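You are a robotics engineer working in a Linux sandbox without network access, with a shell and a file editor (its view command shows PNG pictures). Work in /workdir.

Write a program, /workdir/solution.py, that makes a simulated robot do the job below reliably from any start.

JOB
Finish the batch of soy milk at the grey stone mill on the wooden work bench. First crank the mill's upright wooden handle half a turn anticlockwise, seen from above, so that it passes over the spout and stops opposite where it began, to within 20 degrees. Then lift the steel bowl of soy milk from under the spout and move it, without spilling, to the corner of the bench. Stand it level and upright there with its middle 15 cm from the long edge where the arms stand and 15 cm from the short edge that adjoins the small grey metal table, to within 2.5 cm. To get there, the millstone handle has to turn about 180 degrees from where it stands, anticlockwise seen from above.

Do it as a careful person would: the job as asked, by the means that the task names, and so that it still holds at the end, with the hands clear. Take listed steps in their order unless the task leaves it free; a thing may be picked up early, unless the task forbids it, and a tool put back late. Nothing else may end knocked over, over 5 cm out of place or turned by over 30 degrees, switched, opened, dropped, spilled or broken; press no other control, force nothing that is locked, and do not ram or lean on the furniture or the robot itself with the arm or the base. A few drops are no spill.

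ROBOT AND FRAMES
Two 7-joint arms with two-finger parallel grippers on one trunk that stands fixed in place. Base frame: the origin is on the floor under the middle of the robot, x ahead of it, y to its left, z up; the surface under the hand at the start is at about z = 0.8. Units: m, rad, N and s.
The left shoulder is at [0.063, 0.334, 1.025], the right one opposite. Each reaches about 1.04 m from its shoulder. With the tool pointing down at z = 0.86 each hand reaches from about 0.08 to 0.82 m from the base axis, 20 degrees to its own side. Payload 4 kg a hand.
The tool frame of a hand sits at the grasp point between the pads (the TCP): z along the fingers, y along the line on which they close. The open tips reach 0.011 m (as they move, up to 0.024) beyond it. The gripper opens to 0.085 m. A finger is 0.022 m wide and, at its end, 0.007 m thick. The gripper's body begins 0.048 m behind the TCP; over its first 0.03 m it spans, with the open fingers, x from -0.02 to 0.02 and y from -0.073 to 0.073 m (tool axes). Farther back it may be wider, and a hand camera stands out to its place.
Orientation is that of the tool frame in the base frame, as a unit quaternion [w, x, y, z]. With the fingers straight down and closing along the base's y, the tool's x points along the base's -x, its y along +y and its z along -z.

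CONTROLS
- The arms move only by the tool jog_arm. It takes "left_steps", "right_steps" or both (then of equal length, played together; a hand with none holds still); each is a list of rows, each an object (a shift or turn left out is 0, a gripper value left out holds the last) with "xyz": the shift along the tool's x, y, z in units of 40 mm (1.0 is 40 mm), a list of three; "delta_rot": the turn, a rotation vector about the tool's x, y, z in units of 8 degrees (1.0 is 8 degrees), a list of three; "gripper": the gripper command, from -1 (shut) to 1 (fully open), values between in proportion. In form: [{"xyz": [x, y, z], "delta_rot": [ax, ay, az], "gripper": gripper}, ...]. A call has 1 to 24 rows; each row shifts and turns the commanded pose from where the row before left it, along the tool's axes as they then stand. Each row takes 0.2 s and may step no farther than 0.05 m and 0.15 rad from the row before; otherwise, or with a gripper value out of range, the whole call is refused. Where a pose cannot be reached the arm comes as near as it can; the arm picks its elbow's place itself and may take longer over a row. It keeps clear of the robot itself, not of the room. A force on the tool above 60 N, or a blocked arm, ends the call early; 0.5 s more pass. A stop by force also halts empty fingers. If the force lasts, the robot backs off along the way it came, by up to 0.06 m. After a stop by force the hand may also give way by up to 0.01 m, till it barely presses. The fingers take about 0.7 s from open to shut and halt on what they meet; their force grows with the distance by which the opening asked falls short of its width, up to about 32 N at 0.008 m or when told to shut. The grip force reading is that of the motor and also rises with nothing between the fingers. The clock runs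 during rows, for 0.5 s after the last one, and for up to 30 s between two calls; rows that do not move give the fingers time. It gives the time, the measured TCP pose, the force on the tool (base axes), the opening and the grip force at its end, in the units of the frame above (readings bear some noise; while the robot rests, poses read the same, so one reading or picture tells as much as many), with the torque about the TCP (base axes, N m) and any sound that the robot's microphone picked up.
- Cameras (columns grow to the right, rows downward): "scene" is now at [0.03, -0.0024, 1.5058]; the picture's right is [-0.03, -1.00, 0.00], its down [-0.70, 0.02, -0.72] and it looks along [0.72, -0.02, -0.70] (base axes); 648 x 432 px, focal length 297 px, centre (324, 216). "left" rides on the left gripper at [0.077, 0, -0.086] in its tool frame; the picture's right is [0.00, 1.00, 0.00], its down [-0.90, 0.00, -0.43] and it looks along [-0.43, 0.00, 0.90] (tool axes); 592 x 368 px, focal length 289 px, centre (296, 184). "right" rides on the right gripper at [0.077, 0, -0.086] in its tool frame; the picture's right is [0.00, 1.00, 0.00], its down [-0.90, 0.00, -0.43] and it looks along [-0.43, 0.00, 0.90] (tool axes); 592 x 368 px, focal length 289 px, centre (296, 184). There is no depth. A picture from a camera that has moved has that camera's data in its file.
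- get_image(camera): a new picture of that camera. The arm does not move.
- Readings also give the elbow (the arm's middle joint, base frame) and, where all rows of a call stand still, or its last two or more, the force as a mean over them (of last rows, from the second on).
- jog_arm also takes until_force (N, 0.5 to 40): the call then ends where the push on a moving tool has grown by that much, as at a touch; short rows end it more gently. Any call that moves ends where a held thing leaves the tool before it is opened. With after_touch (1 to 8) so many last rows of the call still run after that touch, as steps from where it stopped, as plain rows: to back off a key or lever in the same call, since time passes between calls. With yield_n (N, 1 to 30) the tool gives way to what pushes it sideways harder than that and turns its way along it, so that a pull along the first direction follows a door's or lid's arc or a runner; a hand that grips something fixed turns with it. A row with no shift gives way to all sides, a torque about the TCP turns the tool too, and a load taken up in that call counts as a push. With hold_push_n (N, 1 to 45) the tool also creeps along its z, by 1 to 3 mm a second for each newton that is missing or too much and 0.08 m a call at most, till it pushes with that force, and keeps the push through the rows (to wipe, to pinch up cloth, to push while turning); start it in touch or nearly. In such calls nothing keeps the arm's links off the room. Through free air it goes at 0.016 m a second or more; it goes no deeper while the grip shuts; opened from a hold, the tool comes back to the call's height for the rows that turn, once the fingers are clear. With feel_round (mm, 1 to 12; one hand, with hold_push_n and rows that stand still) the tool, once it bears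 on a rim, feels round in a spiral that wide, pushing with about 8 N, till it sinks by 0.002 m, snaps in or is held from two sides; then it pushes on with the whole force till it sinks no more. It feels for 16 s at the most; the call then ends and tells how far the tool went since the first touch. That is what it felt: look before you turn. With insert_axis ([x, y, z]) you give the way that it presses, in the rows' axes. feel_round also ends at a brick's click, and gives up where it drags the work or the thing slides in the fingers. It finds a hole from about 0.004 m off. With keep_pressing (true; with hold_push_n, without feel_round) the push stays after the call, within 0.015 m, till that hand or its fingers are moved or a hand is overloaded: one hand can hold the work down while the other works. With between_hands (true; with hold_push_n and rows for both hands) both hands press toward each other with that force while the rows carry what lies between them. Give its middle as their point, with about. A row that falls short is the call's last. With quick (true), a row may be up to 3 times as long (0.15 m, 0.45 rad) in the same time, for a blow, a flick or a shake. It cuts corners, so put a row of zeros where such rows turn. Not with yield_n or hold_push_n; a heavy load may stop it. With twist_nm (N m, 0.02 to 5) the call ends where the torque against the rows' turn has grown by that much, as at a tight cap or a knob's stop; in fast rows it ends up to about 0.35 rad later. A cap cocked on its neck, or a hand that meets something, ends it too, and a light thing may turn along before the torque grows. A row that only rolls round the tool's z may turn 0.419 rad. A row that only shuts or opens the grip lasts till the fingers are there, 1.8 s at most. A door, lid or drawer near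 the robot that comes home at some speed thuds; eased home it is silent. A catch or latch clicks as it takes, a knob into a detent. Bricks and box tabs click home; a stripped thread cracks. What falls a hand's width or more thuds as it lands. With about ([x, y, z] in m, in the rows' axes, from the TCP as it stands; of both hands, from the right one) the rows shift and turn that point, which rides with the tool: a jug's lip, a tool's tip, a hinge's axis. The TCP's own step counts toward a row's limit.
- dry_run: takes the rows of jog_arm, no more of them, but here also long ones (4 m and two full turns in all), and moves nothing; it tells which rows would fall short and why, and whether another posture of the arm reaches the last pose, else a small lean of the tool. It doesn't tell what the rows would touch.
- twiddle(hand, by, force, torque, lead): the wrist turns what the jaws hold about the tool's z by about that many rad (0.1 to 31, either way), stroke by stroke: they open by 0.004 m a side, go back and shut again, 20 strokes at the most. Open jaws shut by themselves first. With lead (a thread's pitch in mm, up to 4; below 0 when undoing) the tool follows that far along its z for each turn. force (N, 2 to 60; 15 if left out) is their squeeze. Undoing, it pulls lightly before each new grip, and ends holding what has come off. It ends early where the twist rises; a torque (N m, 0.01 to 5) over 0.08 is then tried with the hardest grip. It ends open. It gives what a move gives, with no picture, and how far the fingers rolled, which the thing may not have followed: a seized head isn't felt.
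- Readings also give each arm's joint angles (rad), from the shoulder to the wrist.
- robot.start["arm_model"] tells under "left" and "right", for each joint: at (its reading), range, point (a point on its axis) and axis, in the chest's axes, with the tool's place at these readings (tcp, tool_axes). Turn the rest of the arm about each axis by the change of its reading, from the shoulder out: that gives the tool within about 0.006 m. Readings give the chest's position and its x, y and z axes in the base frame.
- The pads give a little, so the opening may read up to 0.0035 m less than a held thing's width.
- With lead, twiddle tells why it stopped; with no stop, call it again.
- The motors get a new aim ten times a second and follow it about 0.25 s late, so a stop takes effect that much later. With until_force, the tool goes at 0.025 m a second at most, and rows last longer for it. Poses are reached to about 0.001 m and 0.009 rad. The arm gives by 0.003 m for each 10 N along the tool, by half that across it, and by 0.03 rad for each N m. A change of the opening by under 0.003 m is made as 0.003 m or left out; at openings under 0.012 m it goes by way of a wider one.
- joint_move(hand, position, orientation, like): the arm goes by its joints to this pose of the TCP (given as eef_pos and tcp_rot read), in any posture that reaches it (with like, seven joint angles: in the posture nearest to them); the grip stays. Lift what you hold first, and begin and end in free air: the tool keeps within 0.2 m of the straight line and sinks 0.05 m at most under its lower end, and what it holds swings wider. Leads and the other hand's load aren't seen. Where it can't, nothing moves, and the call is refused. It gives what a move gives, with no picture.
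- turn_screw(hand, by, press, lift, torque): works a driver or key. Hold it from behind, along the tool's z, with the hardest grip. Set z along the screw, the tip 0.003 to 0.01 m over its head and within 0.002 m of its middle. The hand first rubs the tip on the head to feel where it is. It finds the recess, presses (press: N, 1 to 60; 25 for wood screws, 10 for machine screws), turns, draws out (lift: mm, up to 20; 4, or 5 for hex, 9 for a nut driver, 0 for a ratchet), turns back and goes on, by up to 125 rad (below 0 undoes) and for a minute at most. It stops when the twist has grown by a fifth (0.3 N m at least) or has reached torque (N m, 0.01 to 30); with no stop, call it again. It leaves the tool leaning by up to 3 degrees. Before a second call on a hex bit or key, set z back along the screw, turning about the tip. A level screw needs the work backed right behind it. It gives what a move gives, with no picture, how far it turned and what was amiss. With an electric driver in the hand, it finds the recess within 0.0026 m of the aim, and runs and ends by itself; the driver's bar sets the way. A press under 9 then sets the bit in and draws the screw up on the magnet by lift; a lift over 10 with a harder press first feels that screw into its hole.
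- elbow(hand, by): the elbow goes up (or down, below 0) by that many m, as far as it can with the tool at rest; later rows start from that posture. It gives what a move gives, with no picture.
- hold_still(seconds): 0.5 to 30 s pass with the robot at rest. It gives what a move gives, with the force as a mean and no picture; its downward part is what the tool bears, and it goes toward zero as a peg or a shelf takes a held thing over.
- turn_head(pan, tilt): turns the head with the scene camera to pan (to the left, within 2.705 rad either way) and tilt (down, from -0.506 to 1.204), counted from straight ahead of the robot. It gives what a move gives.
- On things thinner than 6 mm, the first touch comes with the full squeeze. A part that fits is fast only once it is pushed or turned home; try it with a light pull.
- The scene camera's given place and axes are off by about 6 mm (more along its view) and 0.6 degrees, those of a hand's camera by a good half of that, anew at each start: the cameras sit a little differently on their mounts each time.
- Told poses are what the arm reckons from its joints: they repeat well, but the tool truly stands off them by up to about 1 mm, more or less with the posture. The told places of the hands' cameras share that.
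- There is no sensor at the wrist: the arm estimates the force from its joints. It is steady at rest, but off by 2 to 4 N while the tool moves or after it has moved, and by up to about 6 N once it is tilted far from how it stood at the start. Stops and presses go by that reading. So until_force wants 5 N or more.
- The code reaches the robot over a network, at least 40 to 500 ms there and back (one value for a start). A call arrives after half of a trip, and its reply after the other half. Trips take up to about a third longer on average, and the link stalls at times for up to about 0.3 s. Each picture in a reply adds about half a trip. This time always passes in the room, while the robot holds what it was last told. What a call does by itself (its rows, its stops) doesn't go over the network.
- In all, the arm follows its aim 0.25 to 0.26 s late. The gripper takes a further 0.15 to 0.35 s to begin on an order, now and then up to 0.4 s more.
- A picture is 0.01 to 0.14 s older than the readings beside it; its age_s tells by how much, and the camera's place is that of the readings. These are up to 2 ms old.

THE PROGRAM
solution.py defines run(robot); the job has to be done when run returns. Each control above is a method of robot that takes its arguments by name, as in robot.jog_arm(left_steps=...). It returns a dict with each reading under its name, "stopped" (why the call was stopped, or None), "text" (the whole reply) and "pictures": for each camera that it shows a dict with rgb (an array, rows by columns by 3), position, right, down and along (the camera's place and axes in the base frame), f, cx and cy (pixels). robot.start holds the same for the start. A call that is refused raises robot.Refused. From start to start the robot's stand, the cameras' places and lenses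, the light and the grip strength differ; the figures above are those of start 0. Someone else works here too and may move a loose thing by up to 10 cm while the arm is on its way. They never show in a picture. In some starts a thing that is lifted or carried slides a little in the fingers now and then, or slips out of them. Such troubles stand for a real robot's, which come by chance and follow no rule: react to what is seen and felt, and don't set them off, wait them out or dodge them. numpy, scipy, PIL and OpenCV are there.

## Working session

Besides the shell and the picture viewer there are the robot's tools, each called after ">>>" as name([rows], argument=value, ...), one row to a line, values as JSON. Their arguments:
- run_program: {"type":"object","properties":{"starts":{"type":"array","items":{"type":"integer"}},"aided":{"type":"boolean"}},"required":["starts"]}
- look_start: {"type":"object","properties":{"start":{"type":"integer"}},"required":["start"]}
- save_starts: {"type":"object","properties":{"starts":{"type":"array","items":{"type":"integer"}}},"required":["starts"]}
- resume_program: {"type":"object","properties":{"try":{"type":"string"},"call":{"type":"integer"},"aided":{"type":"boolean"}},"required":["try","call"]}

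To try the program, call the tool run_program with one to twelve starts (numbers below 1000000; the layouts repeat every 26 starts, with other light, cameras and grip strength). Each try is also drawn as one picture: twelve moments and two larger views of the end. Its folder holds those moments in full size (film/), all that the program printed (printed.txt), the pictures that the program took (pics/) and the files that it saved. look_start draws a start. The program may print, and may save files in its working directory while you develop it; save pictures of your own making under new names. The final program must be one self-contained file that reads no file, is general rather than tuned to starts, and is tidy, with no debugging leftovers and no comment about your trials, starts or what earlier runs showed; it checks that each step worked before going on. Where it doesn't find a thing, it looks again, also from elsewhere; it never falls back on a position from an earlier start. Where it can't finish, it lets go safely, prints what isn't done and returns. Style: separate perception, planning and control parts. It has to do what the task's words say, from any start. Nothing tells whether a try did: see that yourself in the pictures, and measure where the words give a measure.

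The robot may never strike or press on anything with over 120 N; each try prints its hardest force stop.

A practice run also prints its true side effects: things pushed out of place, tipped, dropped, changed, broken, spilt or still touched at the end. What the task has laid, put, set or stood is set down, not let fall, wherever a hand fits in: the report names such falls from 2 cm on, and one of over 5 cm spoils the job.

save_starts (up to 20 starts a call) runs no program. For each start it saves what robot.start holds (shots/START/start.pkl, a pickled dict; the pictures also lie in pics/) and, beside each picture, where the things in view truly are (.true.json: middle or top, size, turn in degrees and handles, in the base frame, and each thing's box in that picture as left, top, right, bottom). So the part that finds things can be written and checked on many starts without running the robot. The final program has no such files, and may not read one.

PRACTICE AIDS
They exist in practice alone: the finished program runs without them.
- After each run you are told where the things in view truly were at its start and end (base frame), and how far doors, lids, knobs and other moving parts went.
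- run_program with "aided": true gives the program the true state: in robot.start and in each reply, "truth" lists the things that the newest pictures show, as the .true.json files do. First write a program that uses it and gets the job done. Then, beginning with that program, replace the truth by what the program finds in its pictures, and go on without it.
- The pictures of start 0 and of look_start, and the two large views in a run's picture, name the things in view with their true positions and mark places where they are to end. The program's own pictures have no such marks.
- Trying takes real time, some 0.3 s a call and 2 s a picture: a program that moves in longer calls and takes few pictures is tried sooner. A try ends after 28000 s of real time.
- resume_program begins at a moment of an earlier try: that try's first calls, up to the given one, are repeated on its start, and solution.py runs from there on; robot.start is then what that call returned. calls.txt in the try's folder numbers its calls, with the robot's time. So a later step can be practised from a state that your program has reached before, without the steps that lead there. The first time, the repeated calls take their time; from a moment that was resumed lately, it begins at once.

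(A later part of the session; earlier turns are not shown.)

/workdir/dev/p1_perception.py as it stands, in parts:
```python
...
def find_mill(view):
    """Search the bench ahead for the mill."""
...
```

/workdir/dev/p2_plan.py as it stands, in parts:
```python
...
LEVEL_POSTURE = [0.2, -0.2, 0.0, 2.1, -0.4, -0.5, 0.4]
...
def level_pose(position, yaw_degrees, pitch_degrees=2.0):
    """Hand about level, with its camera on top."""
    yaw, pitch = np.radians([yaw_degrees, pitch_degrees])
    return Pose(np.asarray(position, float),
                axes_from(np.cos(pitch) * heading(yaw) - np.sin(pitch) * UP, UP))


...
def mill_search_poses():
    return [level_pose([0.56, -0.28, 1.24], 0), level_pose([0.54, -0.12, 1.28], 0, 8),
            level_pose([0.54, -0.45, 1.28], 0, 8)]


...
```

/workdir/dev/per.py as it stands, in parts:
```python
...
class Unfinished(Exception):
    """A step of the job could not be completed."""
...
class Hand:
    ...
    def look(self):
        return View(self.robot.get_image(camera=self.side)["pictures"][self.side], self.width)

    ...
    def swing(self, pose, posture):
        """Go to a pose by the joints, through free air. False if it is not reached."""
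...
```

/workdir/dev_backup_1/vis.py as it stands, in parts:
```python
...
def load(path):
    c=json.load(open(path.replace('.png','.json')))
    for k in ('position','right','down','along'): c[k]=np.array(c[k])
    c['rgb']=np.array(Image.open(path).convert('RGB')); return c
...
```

```bash
cd /workdir/dev && ls -la && cat build.sh && cat p0_head.py p1_perception.py
```

```text
total 200
drwxr-xr-x 2 agent agent  4096 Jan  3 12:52 .
drwxr-xr-x 8 agent agent  4096 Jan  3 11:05 ..
-rwxr-xr-x 1 agent agent   161 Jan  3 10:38 build.sh
-rw-r--r-- 1 agent agent  1794 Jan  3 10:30 calib.py
-rw-r--r-- 1 agent agent  1296 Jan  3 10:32 calib2.py
-rw-r--r-- 1 agent agent  2309 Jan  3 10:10 common.py
-rw-r--r-- 1 agent agent   317 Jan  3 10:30 data.py
-rw-r--r-- 1 agent agent  1594 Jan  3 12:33 devwrap.py
-rw-r--r-- 1 agent agent   887 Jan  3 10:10 ex1.py
-rw-r--r-- 1 agent agent  1257 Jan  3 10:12 ex2.py
-rw-r--r-- 1 agent agent   332 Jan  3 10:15 ex3.py
-rw-r--r-- 1 agent agent  1668 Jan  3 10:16 ex4.py
-rw-r--r-- 1 agent agent  3561 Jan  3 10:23 ex5.py
-rw-r--r-- 1 agent agent  2548 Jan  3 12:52 harness.py
-rw-r--r-- 1 agent agent   804 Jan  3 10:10 kin.py
-rw-r--r-- 1 agent agent   652 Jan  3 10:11 mont.py
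-rw-r--r-- 1 agent agent  3273 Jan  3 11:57 p0_head.py
-rw-r--r-- 1 agent agent 14688 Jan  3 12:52 p1_perception.py
-rw-r--r-- 1 agent agent  6558 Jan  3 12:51 p2_plan.py
-rw-r--r-- 1 agent agent  2827 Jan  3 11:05 p3_control.py
-rw-r--r-- 1 agent agent  9052 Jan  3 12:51 p4_job.py
-rw-r--r-- 1 agent agent 36398 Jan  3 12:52 per.py
-rw-r--r-- 1 agent agent   489 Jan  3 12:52 scen.json
-rw-r--r-- 1 agent agent   863 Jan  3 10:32 test0.py
-rw-r--r-- 1 agent agent  1352 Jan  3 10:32 test1.py
-rw-r--r-- 1 agent agent  1524 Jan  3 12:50 test10.py
-rw-r--r-- 1 agent agent  1794 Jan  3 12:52 test11.py
-rw-r--r-- 1 agent agent  1432 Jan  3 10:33 test2.py
-rw-r--r-- 1 agent agent  1220 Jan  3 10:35 test3.py
-rw-r--r-- 1 agent agent  1687 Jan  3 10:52 test4.py
-rw-r--r-- 1 agent agent  1187 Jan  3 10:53 test5.py
-rw-r--r-- 1 agent agent  1379 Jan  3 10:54 test6.py
-rw-r--r-- 1 agent agent  2628 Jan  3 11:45 test7.py
-rw-r--r-- 1 agent agent  1113 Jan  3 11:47 test8.py
-rw-r--r-- 1 agent agent   821 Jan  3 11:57 test9.py
-rw-r--r-- 1 agent agent  1304 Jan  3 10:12 vis.py
#!/bin/bash
cd /workdir/dev
cat p0_head.py p1_perception.py p2_plan.py p3_control.py p4_job.py > per.py
cat per.py "$@" > ../solution.py
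python3 -c "import per"
"""Crank the stone mill half a turn, then stand the bowl of soy milk on the bench corner.

Parts: geometry helpers, perception (known shapes fitted to the edges in the pictures),
planning (hand poses), control (arm motion) and the job itself.
"""
from collections import namedtuple

import cv2
import numpy as np
from scipy.ndimage import map_coordinates
from scipy.optimize import least_squares
from scipy.spatial.transform import Rotation

# What the job asks for.
CRANK_TURN = np.pi
EDGE_DISTANCE = 0.15
BENCH_Z = 0.80

# Shapes of the things (m). Heights on the mill count from the hopper's rim.
HOPPER_HEIGHT = 0.383           # hopper rim over the bench top
MILL_CIRCLES = (                # radius, height, half of the arc that faces a viewer
    (0.0769, 0.0, np.pi),       # hopper rim
    (0.1122, -0.1019, 2.3),     # top of the runner stone
    (0.1135, -0.1795, 1.1),     # joint between the stones
    (0.1497, -0.1942, 1.7),     # basin rim, inside
    (0.1620, -0.2036, 1.3),     # basin rim, outside
)
CRANK_RADIUS = 0.152
HANDLE_RADIUS = 0.0125
HANDLE_TOP = -0.012
HANDLE_FOOT = -0.12
BOWL_RADIUS = 0.0972
BOWL_HEIGHT = 0.079
BOWL_WALL_LEAN = np.radians(20.5)
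BOARD_THICKNESS = 0.016         # the mill's base board
BOARD_HALF_WIDTH = 0.15
BOARD_REACH = 0.37              # from the mill's axis to the board's front edge
SPOUT_REACH = 0.225             # from the mill's axis to the spout's tip

UP = np.array([0.0, 0.0, 1.0])


class Unfinished(Exception):
    """A step of the job could not be completed."""


# ---------------------------------------------------------------- geometry

Pose = namedtuple("Pose", "position axes")
Bowl = namedtuple("Bowl", "centre normal")      # middle and normal of the rim
Corner = namedtuple("Corner", "point yaw")      # yaw: direction of the short edge


def unit(vector):
    vector = np.asarray(vector, float)
    return vector / np.linalg.norm(vector, axis=-1, keepdims=True)


def heading(angle):
    """Level unit vector(s) at the given angle(s) from the base's x axis."""
    angle = np.asarray(angle, float)
    return np.stack([np.cos(angle), np.sin(angle), np.zeros_like(angle)], axis=-1)


def bearing(vector):
    return float(np.arctan2(vector[1], vector[0]))


def wrap(angle):
    return (angle + np.pi) % (2 * np.pi) - np.pi


def axes_from(z, x):
    """Right-handed axes (columns) with the given z, and x as near the given one as can be."""
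    z = unit(z)
    x = unit(x - z * np.dot(x, z))
    return np.column_stack([x, np.cross(z, x), z])


def in_hand(bowl, hand):
    """The bowl in the axes of a hand's pose."""
    return Bowl(hand.axes.T @ (bowl.centre - hand.position), hand.axes.T @ bowl.normal)


def in_base(bowl, hand):
    """The reverse of in_hand."""
    return Bowl(hand.position + hand.axes @ bowl.centre, hand.axes @ bowl.normal)


def circle(centre, radius, angles, normal=UP):
    """Points and tangents of a circle."""
    axes = axes_from(normal, heading(0.0))
    return centre + radius * heading(angles) @ axes.T, heading(angles + np.pi / 2) @ axes.T


def join(curves):
    return np.concatenate([c[0] for c in curves]), np.concatenate([c[1] for c in curves])


def grid(xs, ys, zs):
    return np.stack(np.meshgrid(xs, ys, zs, indexing="ij"), axis=-1).reshape(-1, 3)


# -------------------------------------------------------------- perception

GREY = 0.25                     # steel and stone show less warmth than this, wood shows more


class View:
    """A picture with its camera; opening is the gap between the fingers that show in it."""

    def __init__(self, picture, opening=None):
        self.position = np.asarray(picture["position"], float)
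        self.axes = np.array([picture[k] for k in ("right", "down", "along")], float)
        self.focal = float(picture["f"])
        self.centre = np.array([picture["cx"], picture["cy"]], float)
        self.opening = opening
        self.rgb = cv2.GaussianBlur(np.asarray(picture["rgb"], np.float32), (0, 0), 0.8)
        self.size = np.array(self.rgb.shape[1::-1])
        red, _, blue = np.moveaxis(self.rgb, -1, 0)
        self.warmth = (red - blue) / (red + blue + 20.0)
        channels = np.dstack([self.rgb, 300 * self.warmth])
        self.fine = self._edge_tensor(channels)
        xx, yy, xy = self._edge_tensor(cv2.GaussianBlur(channels, (0, 0), 1.0))
        self.direction = np.stack([xx - yy, 2 * xy]) / (xx + yy + 16.0)

    @staticmethod
    def _edge_tensor(channels):
        gx = cv2.Sobel(channels, cv2.CV_32F, 1, 0, scale=1 / 8)
        gy = cv2.Sobel(channels, cv2.CV_32F, 0, 1, scale=1 / 8)
        return [product.sum(-1) / 3 for product in (gx * gx, gy * gy, gx * gy)]

    def project(self, points):
        local = (points - self.position) @ self.axes.T
        return self.centre + self.focal * local[..., :2] / np.maximum(local[..., 2:], 1e-3)

    def outline(self, points, tangents):
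        """Pixels of a curve in space, and its normals in the picture."""
        pixels = self.project(points)
        along = self.project(points + 1e-4 * tangents) - pixels
        return pixels, unit(np.stack([-along[..., 1], along[..., 0] + 1e-12], axis=-1))

    def shows(self, pixels):
        """Which pixels lie in the picture and are not covered by the fingers."""
        seen = np.all((pixels > 3) & (pixels < self.size - 3), axis=-1)
        if self.opening is not None:
            offset = (pixels - self.centre) / self.focal
            below_tips = offset[..., 1] - 0.10
            outside_pad = np.abs(offset[..., 0]) - (3.9 * self.opening - 0.02)
            seen &= (below_tips < 0) | (outside_pad < 0) | (outside_pad > 0.15 + 1.7 * below_tips)
        return seen

    def nearest(self, image, pixels):
        index = np.clip(pixels, 0, self.size - 1).astype(int)
        return image[index[..., 1], index[..., 0]]

    @staticmethod
    def sample(image, pixels):
        return map_coordinates(image, [pixels[..., 1] - 0.5, pixels[..., 0] - 0.5],
                               order=1, mode="nearest")

    def agreement(self, points, tangents, in_view=0.7):
        """How well edges run along a curve, from -1 to 1; less if under the share in_view shows."""
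        pixels, normals = self.outline(points, tangents)
        nx, ny = normals[..., 0], normals[..., 1]
        score = (self.nearest(self.direction[0], pixels) * (nx * nx - ny * ny)
                 + self.nearest(self.direction[1], pixels) * 2 * nx * ny)
        seen = self.shows(pixels)
        return (score * seen).sum(-1) / np.maximum(seen.sum(-1), in_view * seen.shape[-1])

    def snap(self, points, tangents, reach):
        """For each curve point the edge pixel within reach across it, its normal, and if found."""
        pixels, normals = self.outline(points, tangents)
        offsets = np.arange(-reach - 0.5, reach + 0.6, 0.25)
        line = pixels[:, None] + offsets[:, None] * normals[:, None]
        xx, yy, xy = (self.sample(image, line) for image in self.fine)
        nx, ny = normals[:, :1], normals[:, 1:]
        across = xx * nx * nx + yy * ny * ny + 2 * xy * nx * ny
        strength = np.sqrt(np.maximum(2 * across - xx - yy, 0))
        peak = np.zeros(strength.shape, bool)
        peak[:, 1:-1] = (strength[:, 1:-1] >= strength[:, :-2]) & (strength[:, 1:-1] > strength[:, 2:])
        merit = peak * (strength > 2.5) * np.sqrt(strength) * np.exp(-0.5 * (offsets / reach) ** 2)
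        best = merit.argmax(1)
        rows = np.arange(len(best))
        return line[rows, best], normals, (merit[rows, best] > 0) & self.shows(pixels)


def fit_outline(views, outline, guess, slack, reaches=(5, 4, 3, 2)):
    """Adjust the parameters of outline(parameters, view) until it lies on the views' edges.

    slack tells how far each parameter may be expected to differ from the guess.
    """
    guess = np.asarray(guess, float)
    parameters = guess
    for reach in reaches:
        matches = [view.snap(*outline(parameters, view), reach) for view in views]

        def misfit(trial, matches=matches):
            parts = [((view.project(outline(trial, view)[0]) - edge) * normals).sum(-1)[found]
                     for view, (edge, normals, found) in zip(views, matches)]
            return np.concatenate(parts + [(trial - guess) / slack])

        parameters = least_squares(misfit, parameters, x_scale=slack, loss="cauchy",
                                   f_scale=0.35 * reach).x
    return parameters


def mean_agreement(views, outline, parameters):
    return float(np.mean([view.agreement(*outline(parameters, view)) for view in views]))


def best_places(view, places, curve, count, apart):
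    """The places, well apart, to which a curve can be shifted so that it best meets edges."""
    points, tangents = curve
    scores = np.concatenate([view.agreement(batch[:, None] + points, tangents)
                             for batch in np.array_split(places, len(places) // 2000 + 1)])
    best = []
    for _ in range(count):
        best.append(places[scores.argmax()])
        scores[np.linalg.norm(places - best[-1], axis=1) < apart] = -np.inf
    return best


def mill_outline(top, view, spacing=0.07):
    """Circles of the mill whose hopper rim has its middle at top."""
    facing = bearing(view.position - top)
    return join([circle(top + height * UP, radius, facing + np.arange(-arc, arc, spacing))
                 for radius, height, arc in MILL_CIRCLES])


def looks_like_mill(view, top):
    """Whether a wooden hopper stands on a grey stone there."""
    front = bearing(view.position - top) + np.linspace(-0.8, 0.8, 15)
    hopper, stone = (
        np.median(view.nearest(view.warmth, view.project(circle(top + height * UP, radius, front)[0])))
        for radius, height in ((0.066, -0.03), (0.09, -0.103)))
    return hopper - stone > 0.15 and abs(stone) < GREY


def fit_mill(views, guess):
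    """Middle of the hopper's rim, which lies on the mill's axis, or None."""
    top = fit_outline(views, mill_outline, guess, np.full(3, 0.02))
    if mean_agreement(views, mill_outline, top) > 0.35 and looks_like_mill(views[-1], top):
        return top
    return None


def find_mill(view):
    """Search the bench ahead for the mill."""
    places = grid(np.arange(0.70, 1.10, 0.006), np.arange(-0.75, 0.35, 0.006),
                  BENCH_Z + HOPPER_HEIGHT + np.array([-0.006, 0.0, 0.006]))
    places = places[view.shows(view.project(places))]
    if len(places) == 0:
        return None
    middle = places.mean(0)
    points, tangents = mill_outline(middle, view, spacing=0.2)
    for place in best_places(view, places, (points - middle, tangents), 5, 0.03):
        top = fit_mill([view], place)
        if top is not None:
            return top
    return None


def handle_outline(tip, view):
    """Both sides and the far half of the top of the upright handle that ends at tip."""
    away = bearing(tip - view.position)
    shaft = tip + np.linspace(-0.008, HANDLE_FOOT - HANDLE_TOP, 20)[:, None] * UP
    sides = [(shaft + HANDLE_RADIUS * heading(away + side * np.pi / 2), np.tile(UP, (len(shaft), 1)))
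             for side in (-1, 1)]
    return join(sides + [circle(tip, HANDLE_RADIUS, away + np.linspace(-1.0, 1.0, 9))])


def looks_like_handle(view, tip):
    """Whether an upright of light wood shows there."""
    pixels = view.project(tip + np.linspace(-0.005, -0.07, 15)[:, None] * UP)
    red, green, _ = np.median(view.nearest(view.rgb, pixels), axis=0)
    return np.median(view.nearest(view.warmth, pixels)) > 0.15 and green > 0.4 * red


def find_handle(views, top):
    """Middle of the top end of the handle, searched all round the mill, or None."""
    tips = top + HANDLE_TOP * UP + CRANK_RADIUS * heading(np.radians(np.arange(0, 360, 1.0)))
    scores = np.array([[view.agreement(*handle_outline(tip, view)) * looks_like_handle(view, tip)
                        for view in views] for tip in tips]).mean(1)
    guess = tips[scores.argmax()]
    tip = fit_outline(views, handle_outline, guess, np.array([0.004, 0.004, 0.002]), (4, 3, 2))
    on_crank = abs(np.linalg.norm((tip - top)[:2]) - CRANK_RADIUS) < 0.012
    if on_crank and mean_agreement(views, handle_outline, tip) > 0.5:
        return tip
    return None


def rim_outline(bowl, spacing=0.05):
    return circle(bowl.centre, BOWL_RADIUS, np.arange(0, 2 * np.pi, spacing), bowl.normal)


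def looks_like_bowl(view, bowl):
    """Whether the inside of that rim is colourless steel with something white in it."""
    rings = [circle(bowl.centre, share * BOWL_RADIUS, np.arange(0, 2 * np.pi, 0.15), bowl.normal)[0]
             for share in np.arange(0.1, 0.95, 0.1)]
    pixels = view.project(np.concatenate(rings))
    pixels = pixels[view.shows(pixels)]
    if len(pixels) < 100:
        return False
    colourless = np.mean(np.abs(view.nearest(view.warmth, pixels)) < GREY)
    return colourless > 0.55 and np.percentile(view.nearest(view.rgb, pixels).min(-1), 92) > 130


def rim_score(view, bowl):
    """How well edges run along a rim, less the share of it that has colour just inside."""
    pixels, normals = view.outline(*rim_outline(bowl))
    seen = view.shows(pixels)
    coloured = np.abs(view.nearest(view.warmth, pixels - 6 * normals)) > GREY
    return view.agreement(*rim_outline(bowl), in_view=0.25) - (coloured & seen).sum() / max(seen.sum(), 1)


def fit_bowl(view, bowl_of, guesses, slack, reaches):
    """The bowl_of(parameters) that meets the edges best, fitted from each guess, and its score."""
    def outline(parameters, _view):
        return rim_outline(bowl_of(parameters))

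    bowls = [bowl_of(fit_outline([view], outline, guess, np.array(slack), reaches)) for guess in guesses]
    scores = [rim_score(view, bowl) * looks_like_bowl(view, bowl) for bowl in bowls]
    return bowls[int(np.argmax(scores))], max(scores)


def find_bowl(view, near=None, within=0.14):
    """Search for the bowl near a point, or anywhere on the bench within reach; it may lean."""
    def bowl_of(parameters):
        return Bowl(parameters[:3], unit([parameters[3], parameters[4], 1.0]))

    step = float(np.clip(2.5 * (view.position[2] - BENCH_Z - BOWL_HEIGHT) / view.focal, 0.002, 0.005))
    low, high = ((0.25, -0.75), (0.90, 0.25)) if near is None else (near[:2] - within, near[:2] + within)
    places = grid(np.arange(low[0], high[0], step), np.arange(low[1], high[1], step),
                  BENCH_Z + BOWL_HEIGHT + np.arange(-0.008, BOARD_THICKNESS + 0.009, 0.008))
    pixels = view.project(places)
    places = places[view.shows(pixels) & (np.abs(view.nearest(view.warmth, pixels)) < GREY)]
    if len(places) == 0:
        return None
    likely = best_places(view, places, rim_outline(Bowl(np.zeros(3), UP), 0.15), 6, 0.008)
    bowl, score = fit_bowl(view, bowl_of, [np.r_[place, 0.0, 0.0] for place in likely],
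                           (0.02, 0.02, 0.008, 0.08, 0.08), (10, 7, 5, 4, 3, 2))
    return bowl if score > 0.5 else None


def track_bowl(view, hand, expected):
    """The bowl between the fingers, or None. It may have slid along them and swung round the pinch."""
    held = in_hand(expected, hand)

    def bowl_of(parameters):
        swing = Rotation.from_rotvec([parameters[3], parameters[4], 0.0])
        return in_base(Bowl(parameters[:3] + swing.apply(held.centre), swing.apply(held.normal)), hand)

    guesses = sorted((np.array([0.0, 0.0, slid, 0.0, swung]) for slid in np.arange(0, 0.04, 0.002)
                      for swung in np.arange(-0.24, 0.25, 0.02)),
                     key=lambda guess: -rim_score(view, bowl_of(guess)))
    bowl, score = fit_bowl(view, bowl_of, [np.zeros(5)] + guesses[:4],
                           (0.002, 0.002, 0.004, 0.01, 0.02), (16, 10, 6, 4, 3))
    return bowl if score > 0.3 else None


def corner_outline(parameters, _view=None):
    """The bench's near edge and its short left edge, from the corner at (x, y, yaw)."""
    corner = np.array([parameters[0], parameters[1], BENCH_Z])
    run = np.linspace(0.015, 0.28, 30)[:, None]
    return join([(corner + run * way, np.tile(way, (len(run), 1)))
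                 for way in heading(parameters[2] + np.array([-np.pi / 2, 0.0]))])


def corner_contrast(view, corners, yaw):
    """How much lighter the bench is than what lies just beyond the weaker of its two edges."""
    points, _ = corner_outline([0.0, 0.0, yaw])
    inward = np.repeat(heading(yaw + np.array([0.0, -np.pi / 2])), len(points) // 2, axis=0)
    edge = corners[:, None] + (points * [1, 1, 0])[::3]
    inside, outside = (view.project(edge + side * 0.008 * inward[::3]) for side in (1, -1))
    red = view.rgb[..., 0] + 20.0
    step = np.clip(np.log(view.nearest(red, inside) / view.nearest(red, outside)), -0.5, 0.5)
    step *= view.shows(inside) & view.shows(outside)
    return step.reshape(len(corners), 2, -1).mean(-1).min(-1)


def looks_like_corner(view, corner):
    """Whether wood lies inside the short edge and the grey table beyond it."""
    along = corner.point + np.linspace(0.05, 0.28, 20)[:, None] * heading(corner.yaw)
    left = heading(corner.yaw + np.pi / 2)
    wood, table = (np.median(view.nearest(view.warmth, view.project(along + offset * left)))
                   for offset in (-0.015, 0.07))
    return wood - table > 0.04 and abs(table) < 0.15


def find_corner(view):
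    """The bench corner next to the grey table, or None."""
    places = grid(np.arange(0.10, 0.45, 0.006), np.arange(-0.50, 0.40, 0.006), [BENCH_Z])
    yaws = np.radians(np.arange(-15, 15.1, 1.5))
    scores = np.array([corner_contrast(view, places, yaw) for yaw in yaws])
    turn, place = np.unravel_index(scores.argmax(), scores.shape)
    x, y, yaw = fit_outline([view], corner_outline, np.r_[places[place, :2], yaws[turn]],
                            np.array([0.02, 0.02, 0.05]), (7, 5, 3, 2))
    corner = Corner(np.array([x, y, BENCH_Z]), yaw)
    sharp = view.agreement(*corner_outline([x, y, yaw])) > 0.6
    return corner if scores.max() > 0.2 and sharp and looks_like_corner(view, corner) else None
```

```bash
cd /workdir/dev && cat p2_plan.py p3_control.py
```

```text
# ---------------------------------------------------------------- planning

OPEN = 0.085
HANDLE_OPENING = 0.064
HANDLE_GRIP_DROP = 0.033        # grip this far under the handle's top
RIM_OPENING = 0.046
EMPTY_WIDTH = 0.0012            # shut fingers that read less hold nothing
SNUG_WIDTH = 0.0045             # and up to this they lie flat on the bowl's wall
RIM_GRIP_DEPTH = 0.022          # TCP this far down the wall
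RIM_SIDE = np.radians(252)      # side of the bowl that the right hand reaches all the way
FRONT_SIDE = np.radians(180)    # side to take where there is no room on that one
KNUCKLE_REACH = 0.165           # from the bowl's middle to the outside of the open fingers
LIFT = 0.025                    # low: the spout is just above, and milk splashes if it falls
CLEAR_HEIGHT = 1.10             # the hanging hand passes over the spout and all small things

# Joint angles to stay near: wrist bent up for the level hand, bent down for the hanging one.
LEVEL_POSTURE = [0.2, -0.2, 0.0, 2.1, -0.4, -0.5, 0.4]
HANGING_POSTURE = [-0.3, 0.1, -0.5, 1.4, 0.0, 1.7, 2.6]


def level_pose(position, yaw_degrees, pitch_degrees=2.0):
    """Hand about level, with its camera on top."""
    yaw, pitch = np.radians([yaw_degrees, pitch_degrees])
    return Pose(np.asarray(position, float),
                axes_from(np.cos(pitch) * heading(yaw) - np.sin(pitch) * UP, UP))


def hanging_pose(position):
    """Hand straight down, with its camera on the robot's side."""
    return Pose(np.asarray(position, float), axes_from(-UP, heading(np.pi)))


def shifted(pose, shift):
    return Pose(pose.position + shift, pose.axes)


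def at_height(pose, z):
    return shifted(pose, (z - pose.position[2]) * UP)


def backed_off(pose, distance):
    return shifted(pose, -distance * pose.axes[:, 2])


def mill_search_poses():
    return [level_pose([0.56, -0.28, 1.24], 0), level_pose([0.54, -0.12, 1.28], 0, 8),
            level_pose([0.54, -0.45, 1.28], 0, 8)]


def mill_view_poses(top, attempt=0):
    """Two views of the mill from either side; each further attempt stands a bit higher."""
    rise = 0.025 * attempt
    return [level_pose(top + [-0.27, -0.10, 0.045 + rise], 10, 2 + 4 * attempt),
            level_pose(top + [-0.26, 0.13, 0.025 + rise], -8, 2 + 4 * attempt)]


def bench_view_poses(top):
    """Views down on the bench between the robot and the mill."""
    return [hanging_pose([x, top[1] + aside, z]) for x, aside, z in
            ((0.33, 0.02, 1.22), (0.33, 0.09, 1.18), (0.45, -0.06, 1.20), (0.33, -0.16, 1.26))]


def crank_angle(tip, top):
    return bearing(tip - top) % (2 * np.pi)


def crank_of(tip, top):
    """The hub round which a grip on the handle travels, and the handle's present angle."""
    angle = crank_angle(tip, top)
    return tip - HANDLE_GRIP_DROP * UP - CRANK_RADIUS * heading(angle), angle


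def crank_pose(hub, angle):
    """The grip on the handle at that angle round the hub; the hand leans along a little."""
    return level_pose(hub + CRANK_RADIUS * heading(angle),
                      np.interp(angle, [np.pi / 2, 3 * np.pi / 2], [-5, 28]), 4)


def crank_legs(hub, angle, target):
    """The arc from angle to target, in stretches after each of which the grip is checked."""
    legs = max(1, int(np.ceil(abs(target - angle) / np.radians(46))))
    return [[crank_pose(hub, step) for step in leg]
            for leg in np.array_split(np.linspace(angle, target, 12 * legs + 1)[1:], legs)]


def rim_pose(bowl, side):
    """The pinch on the bowl's wall, on the side with that bearing from its middle."""
    outward, along, normal = axes_from(bowl.normal, heading(side)).T
    down_wall = -np.sin(BOWL_WALL_LEAN) * outward - np.cos(BOWL_WALL_LEAN) * normal
    rim = bowl.centre + (BOWL_RADIUS - 0.003) * outward
    return Pose(rim + RIM_GRIP_DEPTH * down_wall, axes_from(down_wall, -along))


def goal_of(corner):
    """The point of the bench on which the bowl is to stand."""
    return corner.point + EDGE_DISTANCE * (heading(corner.yaw) + heading(corner.yaw - np.pi / 2))


def way_to_goal(bowl, corner):
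    """The level shift that the bowl still needs; the camera's own offset cancels out of it."""
    return (goal_of(corner) - bowl.centre) * [1.0, 1.0, 0.0]


def from_mill(point, top, corner):
    """How far a point lies in front of the mill's axis, and to the right of it."""
    return (top - point) @ heading(corner.yaw), (top - point) @ heading(corner.yaw + np.pi / 2)


def choose_side(bowl, top, corner):
    """The side of the bowl on which the hand keeps off the spout and the things by the board."""
    front, right = from_mill(bowl.centre + KNUCKLE_REACH * heading(RIM_SIDE), top, corner)
    among_things = right > BOARD_HALF_WIDTH + 0.02 and front < BOARD_REACH + 0.045
    front, right = from_mill(rim_pose(bowl, RIM_SIDE).position, top, corner)
    at_spout = right < 0.05 and front < SPOUT_REACH + 0.07
    return FRONT_SIDE if among_things or at_spout else RIM_SIDE


def over_board_edge(point, top, corner):
    """Whether a bowl set down there would stand on the edge of the mill's board."""
    return -0.015 < from_mill(point, top, corner)[0] - BOARD_REACH < 0.07


def carry_stops(start, way, side):
    """Where the hold is checked along the way, lift included: the rim's middle, the hand's axes."""
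    legs = max(1, int(np.ceil(np.linalg.norm(way) / 0.075)))
    shares = np.arange(legs + 1) / legs
    centres = start + shares[:, None] * way
    centres[:, 2] = np.interp(shares, [0.5, 1.0], [start[2], BENCH_Z + BOWL_HEIGHT]) + LIFT
    return [Pose(centre, rim_pose(Bowl(centre, UP), side + share * (RIM_SIDE - side)).axes)
            for centre, share in zip(centres, shares)]


def tilt_of(bowl):
    return float(np.arccos(np.clip(bowl.normal[2], -1, 1)))


def stands_near(seen, expected, leeway):
    return seen is not None and np.linalg.norm(seen.centre - expected.centre) < leeway


def between(start, end, step, turn, eased):
    """Poses on the straight way from start to end, at most step (m) and turn (rad) apart."""
    twist = Rotation.from_matrix(start.axes.T @ end.axes).as_rotvec()
    size = max(np.linalg.norm(end.position - start.position) / step, np.linalg.norm(twist) / turn)
    count = max(1, int(np.ceil(size * (np.pi / 2 if eased else 1))))
    shares = np.arange(1, count + 1) / count
    if eased:
        shares = (1 - np.cos(np.pi * shares)) / 2
    return [Pose(start.position + share * (end.position - start.position),
                 start.axes @ Rotation.from_rotvec(share * twist).as_matrix()) for share in shares]


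# ----------------------------------------------------------------- control

class Hand:
    """One arm with its gripper and camera. aim is the pose that it was last told to take."""

    def __init__(self, robot, side):
        self.robot = robot
        self.side = side
        self.reading = robot.start
        self.aim = self.pose

    def _read(self, name):
        return self.reading[f"{self.side}_{name}"]

    @property
    def pose(self):
        w, x, y, z = self._read("tcp_rot")
        return Pose(np.array(self._read("eef_pos"), float), Rotation.from_quat([x, y, z, w]).as_matrix())

    @property
    def width(self):
        return self._read("width")

    def look(self):
        return View(self.robot.get_image(camera=self.side)["pictures"][self.side], self.width)

    def _jog(self, rows, **options):
        self.reading = self.robot.jog_arm(**{f"{self.side}_steps": rows}, **options)
        return not self.reading["stopped"]

    def follow(self, poses, **options):
        """Go through the poses, one a row. False if the move was stopped on the way."""
        for first in range(0, len(poses), 24):
            rows = []
            for pose in poses[first:first + 24]:
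                shift = self.aim.axes.T @ (pose.position - self.aim.position)
                twist = Rotation.from_matrix(self.aim.axes.T @ pose.axes).as_rotvec()
                rows.append({"xyz": (shift / 0.04).tolist(), "delta_rot": (np.degrees(twist) / 8).tolist()})
                self.aim = pose
            if not self._jog(rows, **options):
                self.aim = self.pose
                return False
        return True

    def move(self, pose, step=0.035, turn=0.12, eased=False, **options):
        """Go straight to a pose from a free stand. False if stopped or short of it."""
        self.aim = self.pose
        return (self.follow(between(self.aim, pose, step, turn, eased), **options)
                and np.linalg.norm(self.pose.position - pose.position) < 0.008)

    def swing(self, pose, posture):
        """Go to a pose by the joints, through free air. False if it is not reached."""
        x, y, z, w = Rotation.from_matrix(pose.axes).as_quat().tolist()
        try:
            self.reading = self.robot.joint_move(hand=self.side, position=pose.position.tolist(),
                                                 orientation=[w, x, y, z], like=posture)
        except self.robot.Refused:
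            return self.move(pose)
        self.aim = self.pose
        return np.linalg.norm(self.aim.position - pose.position) < 0.008

    def open_to(self, width):
        self._jog([{"gripper": 2 * width / OPEN - 1}])
        if abs(self.width - width) > 0.004 and width > 0:
            self.wait(0.5)

    def wait(self, seconds):
        self.reading = self.robot.hold_still(seconds=seconds)
```

```bash
cd /workdir/dev && cat p4_job.py devwrap.py harness.py scen.json
```

```text
# --------------------------------------------------------------------- job

class Job:
    """The steps of the job, each checked before the next begins."""

    def __init__(self, robot):
        self.robot = robot
        self.hand = Hand(robot, "right")
        self.top = None
        self.corner = None
        self.holding = None
        self.to_do = ["crank the mill half a turn", "stand the bowl on the bench corner"]

    def do(self):
        self.park_left_hand()
        self.locate_mill()
        self.crank_mill()
        self.to_do.pop(0)
        self.move_bowl()
        self.to_do.pop(0)

    def go(self, pose, **options):
        if not self.hand.move(pose, **options):
            raise Unfinished(f"the hand did not get to {np.round(pose.position, 3)}")

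    def let_go(self):
        """Put down or release whatever is held, and draw the hand back."""
        if self.holding == "bowl":
            self.lower_to_touch()
        if self.holding:
            self.withdraw(RIM_OPENING if self.holding == "bowl" else HANDLE_OPENING)

    def withdraw(self, opening):
        self.hand.open_to(opening)
        self.holding = None
        self.hand.move(backed_off(self.hand.pose, 0.12), step=0.02, eased=True)

    def park_left_hand(self):
        left = Hand(self.robot, "left")
        if not left.move(hanging_pose([0.36, 0.36, max(left.pose.position[2], 1.24)])):
            raise Unfinished("the left hand did not get out of the way")

    # The mill

    def locate_mill(self):
        for pose in mill_search_poses():
            if self.hand.swing(pose, LEVEL_POSTURE):
                self.top = find_mill(self.hand.look())
                if self.top is not None:
                    return
        raise Unfinished("the mill was not found")

    def locate_handle(self):
        """The handle's tip, and the views from two sides that show it."""
        self.hand.open_to(OPEN)
        for attempt in range(3):
            views = []
            for pose in mill_view_poses(self.top, attempt):
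                self.go(pose)
                views.append(self.hand.look())
            top = fit_mill(views, self.top)
            if top is None:
                top = find_mill(views[0])
            if top is not None:
                self.top = top
                tip = find_handle(views, top)
                if tip is not None:
                    return tip, views
        raise Unfinished("the mill's handle was not found")

    def crank_mill(self):
        target = None
        for tries_left in range(4, -1, -1):
            tip, views = self.locate_handle()
            angle = crank_angle(tip, self.top)
            if target is None:
                target = angle + CRANK_TURN
            if abs(target - angle) < np.radians(10 if tries_left else 17):
                print(f"handle turned by {np.degrees(CRANK_TURN + angle - target):.0f} degrees")
                return
            if tries_left:
                self.turn_handle(tip, target, views)
        raise Unfinished("the handle did not get to the opposite side")

    def turn_handle(self, tip, target, views):
        """Grip the handle and lead it round to the target angle, or as far as it follows."""
        self.hand.open_to(HANDLE_OPENING)
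        grip = crank_pose(*crank_of(tip, self.top))
        self.go(backed_off(grip, 0.16))
        self.go(backed_off(grip, 0.10))
        tip = find_handle(views + [self.hand.look()], self.top)
        if tip is None:
            return
        hub, angle = crank_of(tip, self.top)
        self.go(backed_off(crank_pose(hub, angle), 0.06), step=0.02)
        self.holding = "handle"
        if self.hand.move(crank_pose(hub, angle), step=0.012, until_force=10):
            self.hand.open_to(0.0)
            for leg in crank_legs(hub, angle, target):
                gripped = abs(self.hand.width - 2 * HANDLE_RADIUS) < 0.008
                if not (gripped and self.hand.follow(leg)):
                    break
        self.let_go()

    # The bowl

    def survey_bench(self):
        """Look down on the bench, from one place after another, for its corner and the bowl."""
        bowl = None
        self.hand.open_to(OPEN)
        for pose in bench_view_poses(self.top):
            hanging = self.hand.pose.axes[2, 2] < -0.7
            if not (self.hand.move(pose) if hanging else self.hand.swing(pose, HANGING_POSTURE)):
                continue
            view = self.hand.look()
            self.corner = find_corner(view) or self.corner
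            bowl = bowl or find_bowl(view)
            if self.corner and bowl:
                return bowl
        raise Unfinished(f"the {'bowl' if self.corner else 'bench corner'} was not found")

    def move_bowl(self):
        self.go(shifted(backed_off(self.hand.pose, 0.10), 0.05 * UP))
        for tries_left in range(9, -1, -1):
            bowl = self.survey_bench()
            way = way_to_goal(bowl, self.corner)
            miss = np.linalg.norm(way)
            if miss < (0.012 if tries_left > 3 else 0.02) and tilt_of(bowl) < np.radians(4):
                print(f"bowl stands level, {1000 * miss:.0f} mm from its place")
                return
            if tries_left:
                side = choose_side(bowl, self.top, self.corner)
                bowl = self.pinch_bowl(bowl, side)
                if bowl:
                    self.carry_bowl(bowl, way, side)
                    self.let_go()
                self.go(at_height(self.hand.pose, CLEAR_HEIGHT))
        raise Unfinished("the bowl did not get to its place")

    def pinch_bowl(self, bowl, side):
        """Close in on the bowl and pinch its wall. The bowl as gripped, or None if that failed."""
        self.hand.open_to(RIM_OPENING)
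        for distance, leeway in ((0.13, 0.022), (0.06, 0.012)):
            self.go(backed_off(rim_pose(bowl, side), distance), step=0.03)
            seen = find_bowl(self.hand.look(), near=bowl.centre)
            if not stands_near(seen, bowl, leeway):
                print("the bowl is not where it was seen")
                return None
            bowl = seen if tilt_of(seen) > np.radians(4) else Bowl(seen.centre, UP)
        if (self.hand.move(rim_pose(bowl, side), step=0.01, until_force=8)
                and stands_near(self.see_between_fingers(bowl), bowl, 0.012)):
            self.hand.open_to(0.0)
            if EMPTY_WIDTH < self.settled_width() < 2 * SNUG_WIDTH:
                self.holding = "bowl"
                return bowl
        print("the fingers did not find the bowl's wall")
        self.withdraw(RIM_OPENING)
        return None

    def see_between_fingers(self, expected):
        return track_bowl(self.hand.look(), self.hand.pose, expected)

    def settled_width(self):
        """The opening of the shut fingers; unless they are snug on the wall, they squeeze anew."""
        if not EMPTY_WIDTH < self.hand.width < SNUG_WIDTH:
            self.hand.wait(0.5)
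            self.hand.open_to(0.0)
        return self.hand.width

    def carry_bowl(self, bowl, way, side):
        """Lift the bowl and take it to over the goal; stop early if the hold is failing."""
        planned = in_hand(bowl, self.hand.pose)
        first_seen = in_hand(self.see_between_fingers(bowl) or bowl, self.hand.pose)
        slid = 0.0
        for index, stop in enumerate(carry_stops(bowl.centre, way, side)):
            pose = backed_off(shifted(stop, -stop.axes @ planned.centre), slid)
            moved = self.hand.move(pose, step=0.013 if index else 0.006, turn=0.06, eased=True)
            if self.settled_width() < EMPTY_WIDTH:
                print("the bowl slipped out of the fingers")
                self.withdraw(RIM_OPENING)
                return
            seen = self.see_between_fingers(in_base(first_seen, self.hand.pose))
            if seen:
                shift = in_hand(seen, self.hand.pose).centre - first_seen.centre
                slid = max(shift[2], 0.0)
                failing = np.linalg.norm(shift) > 0.015 or tilt_of(seen) > np.radians(8)
            else:
                failing = index > 0
            if not moved or (failing and not over_board_edge(stop.position, self.top, self.corner)):
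                print("the hold on the bowl is not sure; setting it down")
                return

    def lower_to_touch(self):
        """Lower the held bowl until it bears; a stop counts once a second try gets no deeper."""
        lowest = BENCH_Z + BOWL_HEIGHT - RIM_GRIP_DEPTH - 0.02
        for _ in range(4):
            start = self.hand.pose
            if self.hand.move(at_height(start, lowest), step=0.004, until_force=5):
                return
            if start.position[2] - self.hand.pose.position[2] < 0.003:
                return


def run(robot):
    job = Job(robot)
    try:
        job.do()
    except (Unfinished, robot.Refused) as trouble:
        try:
            job.let_go()
        except robot.Refused as refusal:
            print(f"could not draw back: {refusal}")
        print(f"stopped: {trouble}; not done: {', '.join(job.to_do)}")


# ======== development wrapper (not part of the final program)
import pickle as _pk
_run = run
class _Spy:
    def __init__(s, r): s._r=r; s.start=r.start; s.Refused=r.Refused; s.log=[]; s.f=open('log.txt','w'); s.last=r.start
    def __getattr__(s, name):
        fn=getattr(s._r,name)
        def call(**kw):
            import sys
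            who=[]; fr=sys._getframe(1)
            while fr and len(who)<6:
                if fr.f_code.co_qualname.startswith('Job.'): who.append(fr.f_code.co_name)
                fr=fr.f_back
            who=[w for w in who if w not in ('go','do','see_between_fingers','settled_width')][:1]
            rep=fn(**kw)
            T={t['name']:t for t in rep.get('truth',[])}; b=T.get('steel noodle bowl'); m=T.get('millstone handle')
            if 'right_eef_pos' in rep: s.last=rep
            r=s.last
            s.f.write(f"{len(s.log)+1} {name[:5]} {who} t={r['time']} p={r['right_eef_pos']} F={r['right_ft_force']} w={r['right_width']} q={r['right_joint angles']} bowl={b and (b['centre'],b['tilt'],b['yaw'])} h={m and m['now']} {'STOP '+rep['stopped'][:150] if rep.get('stopped') else ''} {[l for l in rep['text'].splitlines() if 'sound' in l or 'heard' in l or 'short' in l] or ''}\n"); s.f.flush()
            s.log.append(dict(name=name,who=who,kw=kw,truth=rep.get('truth',[]),text=rep['text'],pic=next(iter(rep['pictures'].values()),None),read={k:v for k,v in r.items() if k.startswith('right_')}))
            return rep
        return call
def run(robot):
    s=_Spy(robot)
    try: _run(s)
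    finally: _pk.dump(s.log,open('log.pkl','wb'))


# ======== development harness: forced troubles, chosen per start from dev/scen.json
import json as _js, os as _os
def _start_no(robot):
    for n in range(26):
        s=_pk.load(open(f'/workdir/shots/{n}/start.pkl','rb'))
        if abs(s['pictures']['right']['f']-robot.start['pictures']['right']['f'])<1e-6 and abs(s['pictures']['scene']['f']-robot.start['pictures']['scene']['f'])<1e-6: return n
def _harness(robot):
    n=_start_no(robot); sc=_js.load(open('/workdir/dev/scen.json')).get(str(n),{}); print('scenario',sc)
    import sys
    def inside(name):
        fr=sys._getframe(1)
        while fr:
            if fr.f_code.co_name==name: return True
            fr=fr.f_back
    count={'carry_bowl':0,'turn_handle':0}; armed=[True]
    jog=Hand._jog
    def _jog(self,rows,**o):
        for k in count:
            if armed[0] and inside(k) and 'xyz' in rows[0] and not inside('withdraw'):
                for (leg,row,width,dur) in sc.get(k,[]):
                    if leg==count[k]:
                        rows=[dict(r) for r in rows]
                        rows+=[{} for _ in range(max(0,row+dur+1-len(rows)))]
                        rows[row]['gripper']=2*width/OPEN-1; rows[row+dur]['gripper']=-1
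                        rows=[r if 'xyz' in r else dict(r,xyz=[0,0,0]) for r in rows]
                count[k]+=1
        return jog(self,rows,**o)
    Hand._jog=_jog
    G=globals()
    for name,fails in sc.get('blind',{}).items():
        def wrap_(f,fails=fails,n=None):
            n=[0]
            def g(*a,**k):
                n[0]+=1
                return None if n[0] in fails else f(*a,**k)
            return g
        G[name]=wrap_(G[name])
    if 'turn_handle' in sc or sc.get('full'): return _run0(robot)
    job=Job(robot); job.park_left_hand(); job.locate_mill()
    if 'shift' in sc:
        armed[0]=False
        b=job.survey_bench(); old=b
        b=job.pinch_bowl(b,RIM_SIDE); p=job.hand.pose
        job.go(shifted(p,0.02*UP),step=0.006,eased=True); job.go(shifted(p,np.r_[sc['shift'],0.02]),step=0.01,eased=True); job.let_go()
        job.go(shifted(job.hand.pose,(1.10-job.hand.pose.position[2])*UP))
        job.survey_bench(); job.hand.swing(mill_view_poses(job.top)[0],LEVEL_POSTURE)
        armed[0]=True; real=job.survey_bench; first=[True]
        def stale():
            b=real()
            if first[0]: first[0]=False; return old
            return b
        job.survey_bench=stale
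    try: job.move_bowl()
    except Unfinished as t: job.let_go(); print('stopped',t)
_run0=_run
_run=_harness
{"0": {"full": 1, "blind": {"find_mill": [1, 2], "find_handle": [1, 2, 4], "find_bowl": [1, 2, 3]}}, "1": {"full": 1, "blind": {"find_mill": [1], "find_handle": [3, 4], "find_corner": [1, 2]}}, "2": {"full": 1, "blind": {"track_bowl": [1, 3, 4, 5, 6], "find_corner": [1, 2, 3]}}, "3": {"turn_handle": [[3, 2, 0.085, 9]]}, "4": {"turn_handle": [[6, 7, 0.085, 4]]}, "5": {"carry_bowl": [[2, 8, 0.06, 8]]}, "6": {"carry_bowl": [[3, 3, 0.085, 8]]}, "7": {"blind": {"find_bowl": [1, 2, 3, 4]}}}
```

```bash
cd /workdir/dev && python3 - <<'E'
import re
p=open('p2_plan.py').read()
p=p.replace("""    return [level_pose([0.56, -0.28, 1.24], 0), level_pose([0.54, -0.12, 1.28], 0, 8),
            level_pose([0.54, -0.45, 1.28], 0, 8)]""","""    return [level_pose([0.56, -0.28, 1.24], 0), level_pose([0.54, -0.12, 1.28], 0, 8),
            level_pose([0.56, -0.36, 1.30], 0, 10)]""")
p=p.replace("((0.33, 0.02, 1.22), (0.33, 0.09, 1.18), (0.45, -0.06, 1.20), (0.33, -0.16, 1.26))]",
"((0.33, 0.04, 1.22), (0.33, 0.11, 1.18), (0.39, 0.02, 1.24), (0.35, 0.16, 1.24))]")
open('p2_plan.py','w').write(p)
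p=open('p4_job.py').read()
p=p.replace("""        for pose in mill_search_poses():
            if self.hand.swing(pose, LEVEL_POSTURE):
                self.top = find_mill(self.hand.look())
                if self.top is not None:
                    return
        raise Unfinished("the mill was not found")
""","""        \"\"\"Look for the mill from one place after another; end in the posture of the first.\"\"\"
        poses = mill_search_poses()
        for pose in poses:
            if self.hand.swing(pose, LEVEL_POSTURE):
                self.top = find_mill(self.hand.look())
            if self.top is not None:
                if pose is not poses[0]:
                    self.hand.swing(poses[0], LEVEL_POSTURE)
                return
        raise Unfinished("the mill was not found")
""")
open('p4_job.py','w').write(p)
import json
json.dump({"0": {"full": 1, "blind": {"find_mill": [1, 2], "find_handle": [1, 2, 4], "find_bowl": [1, 2, 3]}},
"1": {"full": 1, "blind": {"find_mill": [1,2], "find_handle": [3, 4], "find_corner": [1, 2, 3]}},
"2": {"full": 1, "blind": {"find_mill": [1,2], "find_bowl": [1,2,3], "find_corner": [1, 2, 3]}},
"3": {"full": 1, "blind": {"find_mill": [1], "find_corner": [1, 2], "find_bowl":[1,2]}},
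"4": {"full": 1, "blind": {"find_mill": [1], "find_corner": [1], "find_bowl":[1]}},
"5": {"full": 1, "blind": {"find_mill": [1], "find_corner": [1,2], "find_bowl":[1,2]}},
}, open('scen.json','w'))
E
./build.sh devwrap.py harness.py; python3 - <<'E'
import json
for n in range(8):
    import glob
    f=glob.glob(f'/workdir/shots/{n}/**/*.true.json',recursive=True)
    t=json.load(open(f[0]))
    items=t if isinstance(t,list) else t.get('things',t)
    print(n,[ (i['name'],i.get('centre')) for i in items if 'bowl' in i['name']])
E
```

```text
0 [('steel noodle bowl', [0.68, -0.21, 0.856])]
1 [('steel noodle bowl', [0.68, -0.31, 0.856])]
2 [('steel noodle bowl', [0.68, -0.26, 0.856])]
3 [('steel noodle bowl', [0.68, -0.21, 0.856])]
4 [('steel noodle bowl', [0.68, -0.31, 0.856])]
5 [('steel noodle bowl', [0.68, -0.26, 0.856])]
6 [('steel noodle bowl', [0.68, -0.21, 0.856])]
7 [('steel noodle bowl', [0.68, -0.31, 0.856])]
```

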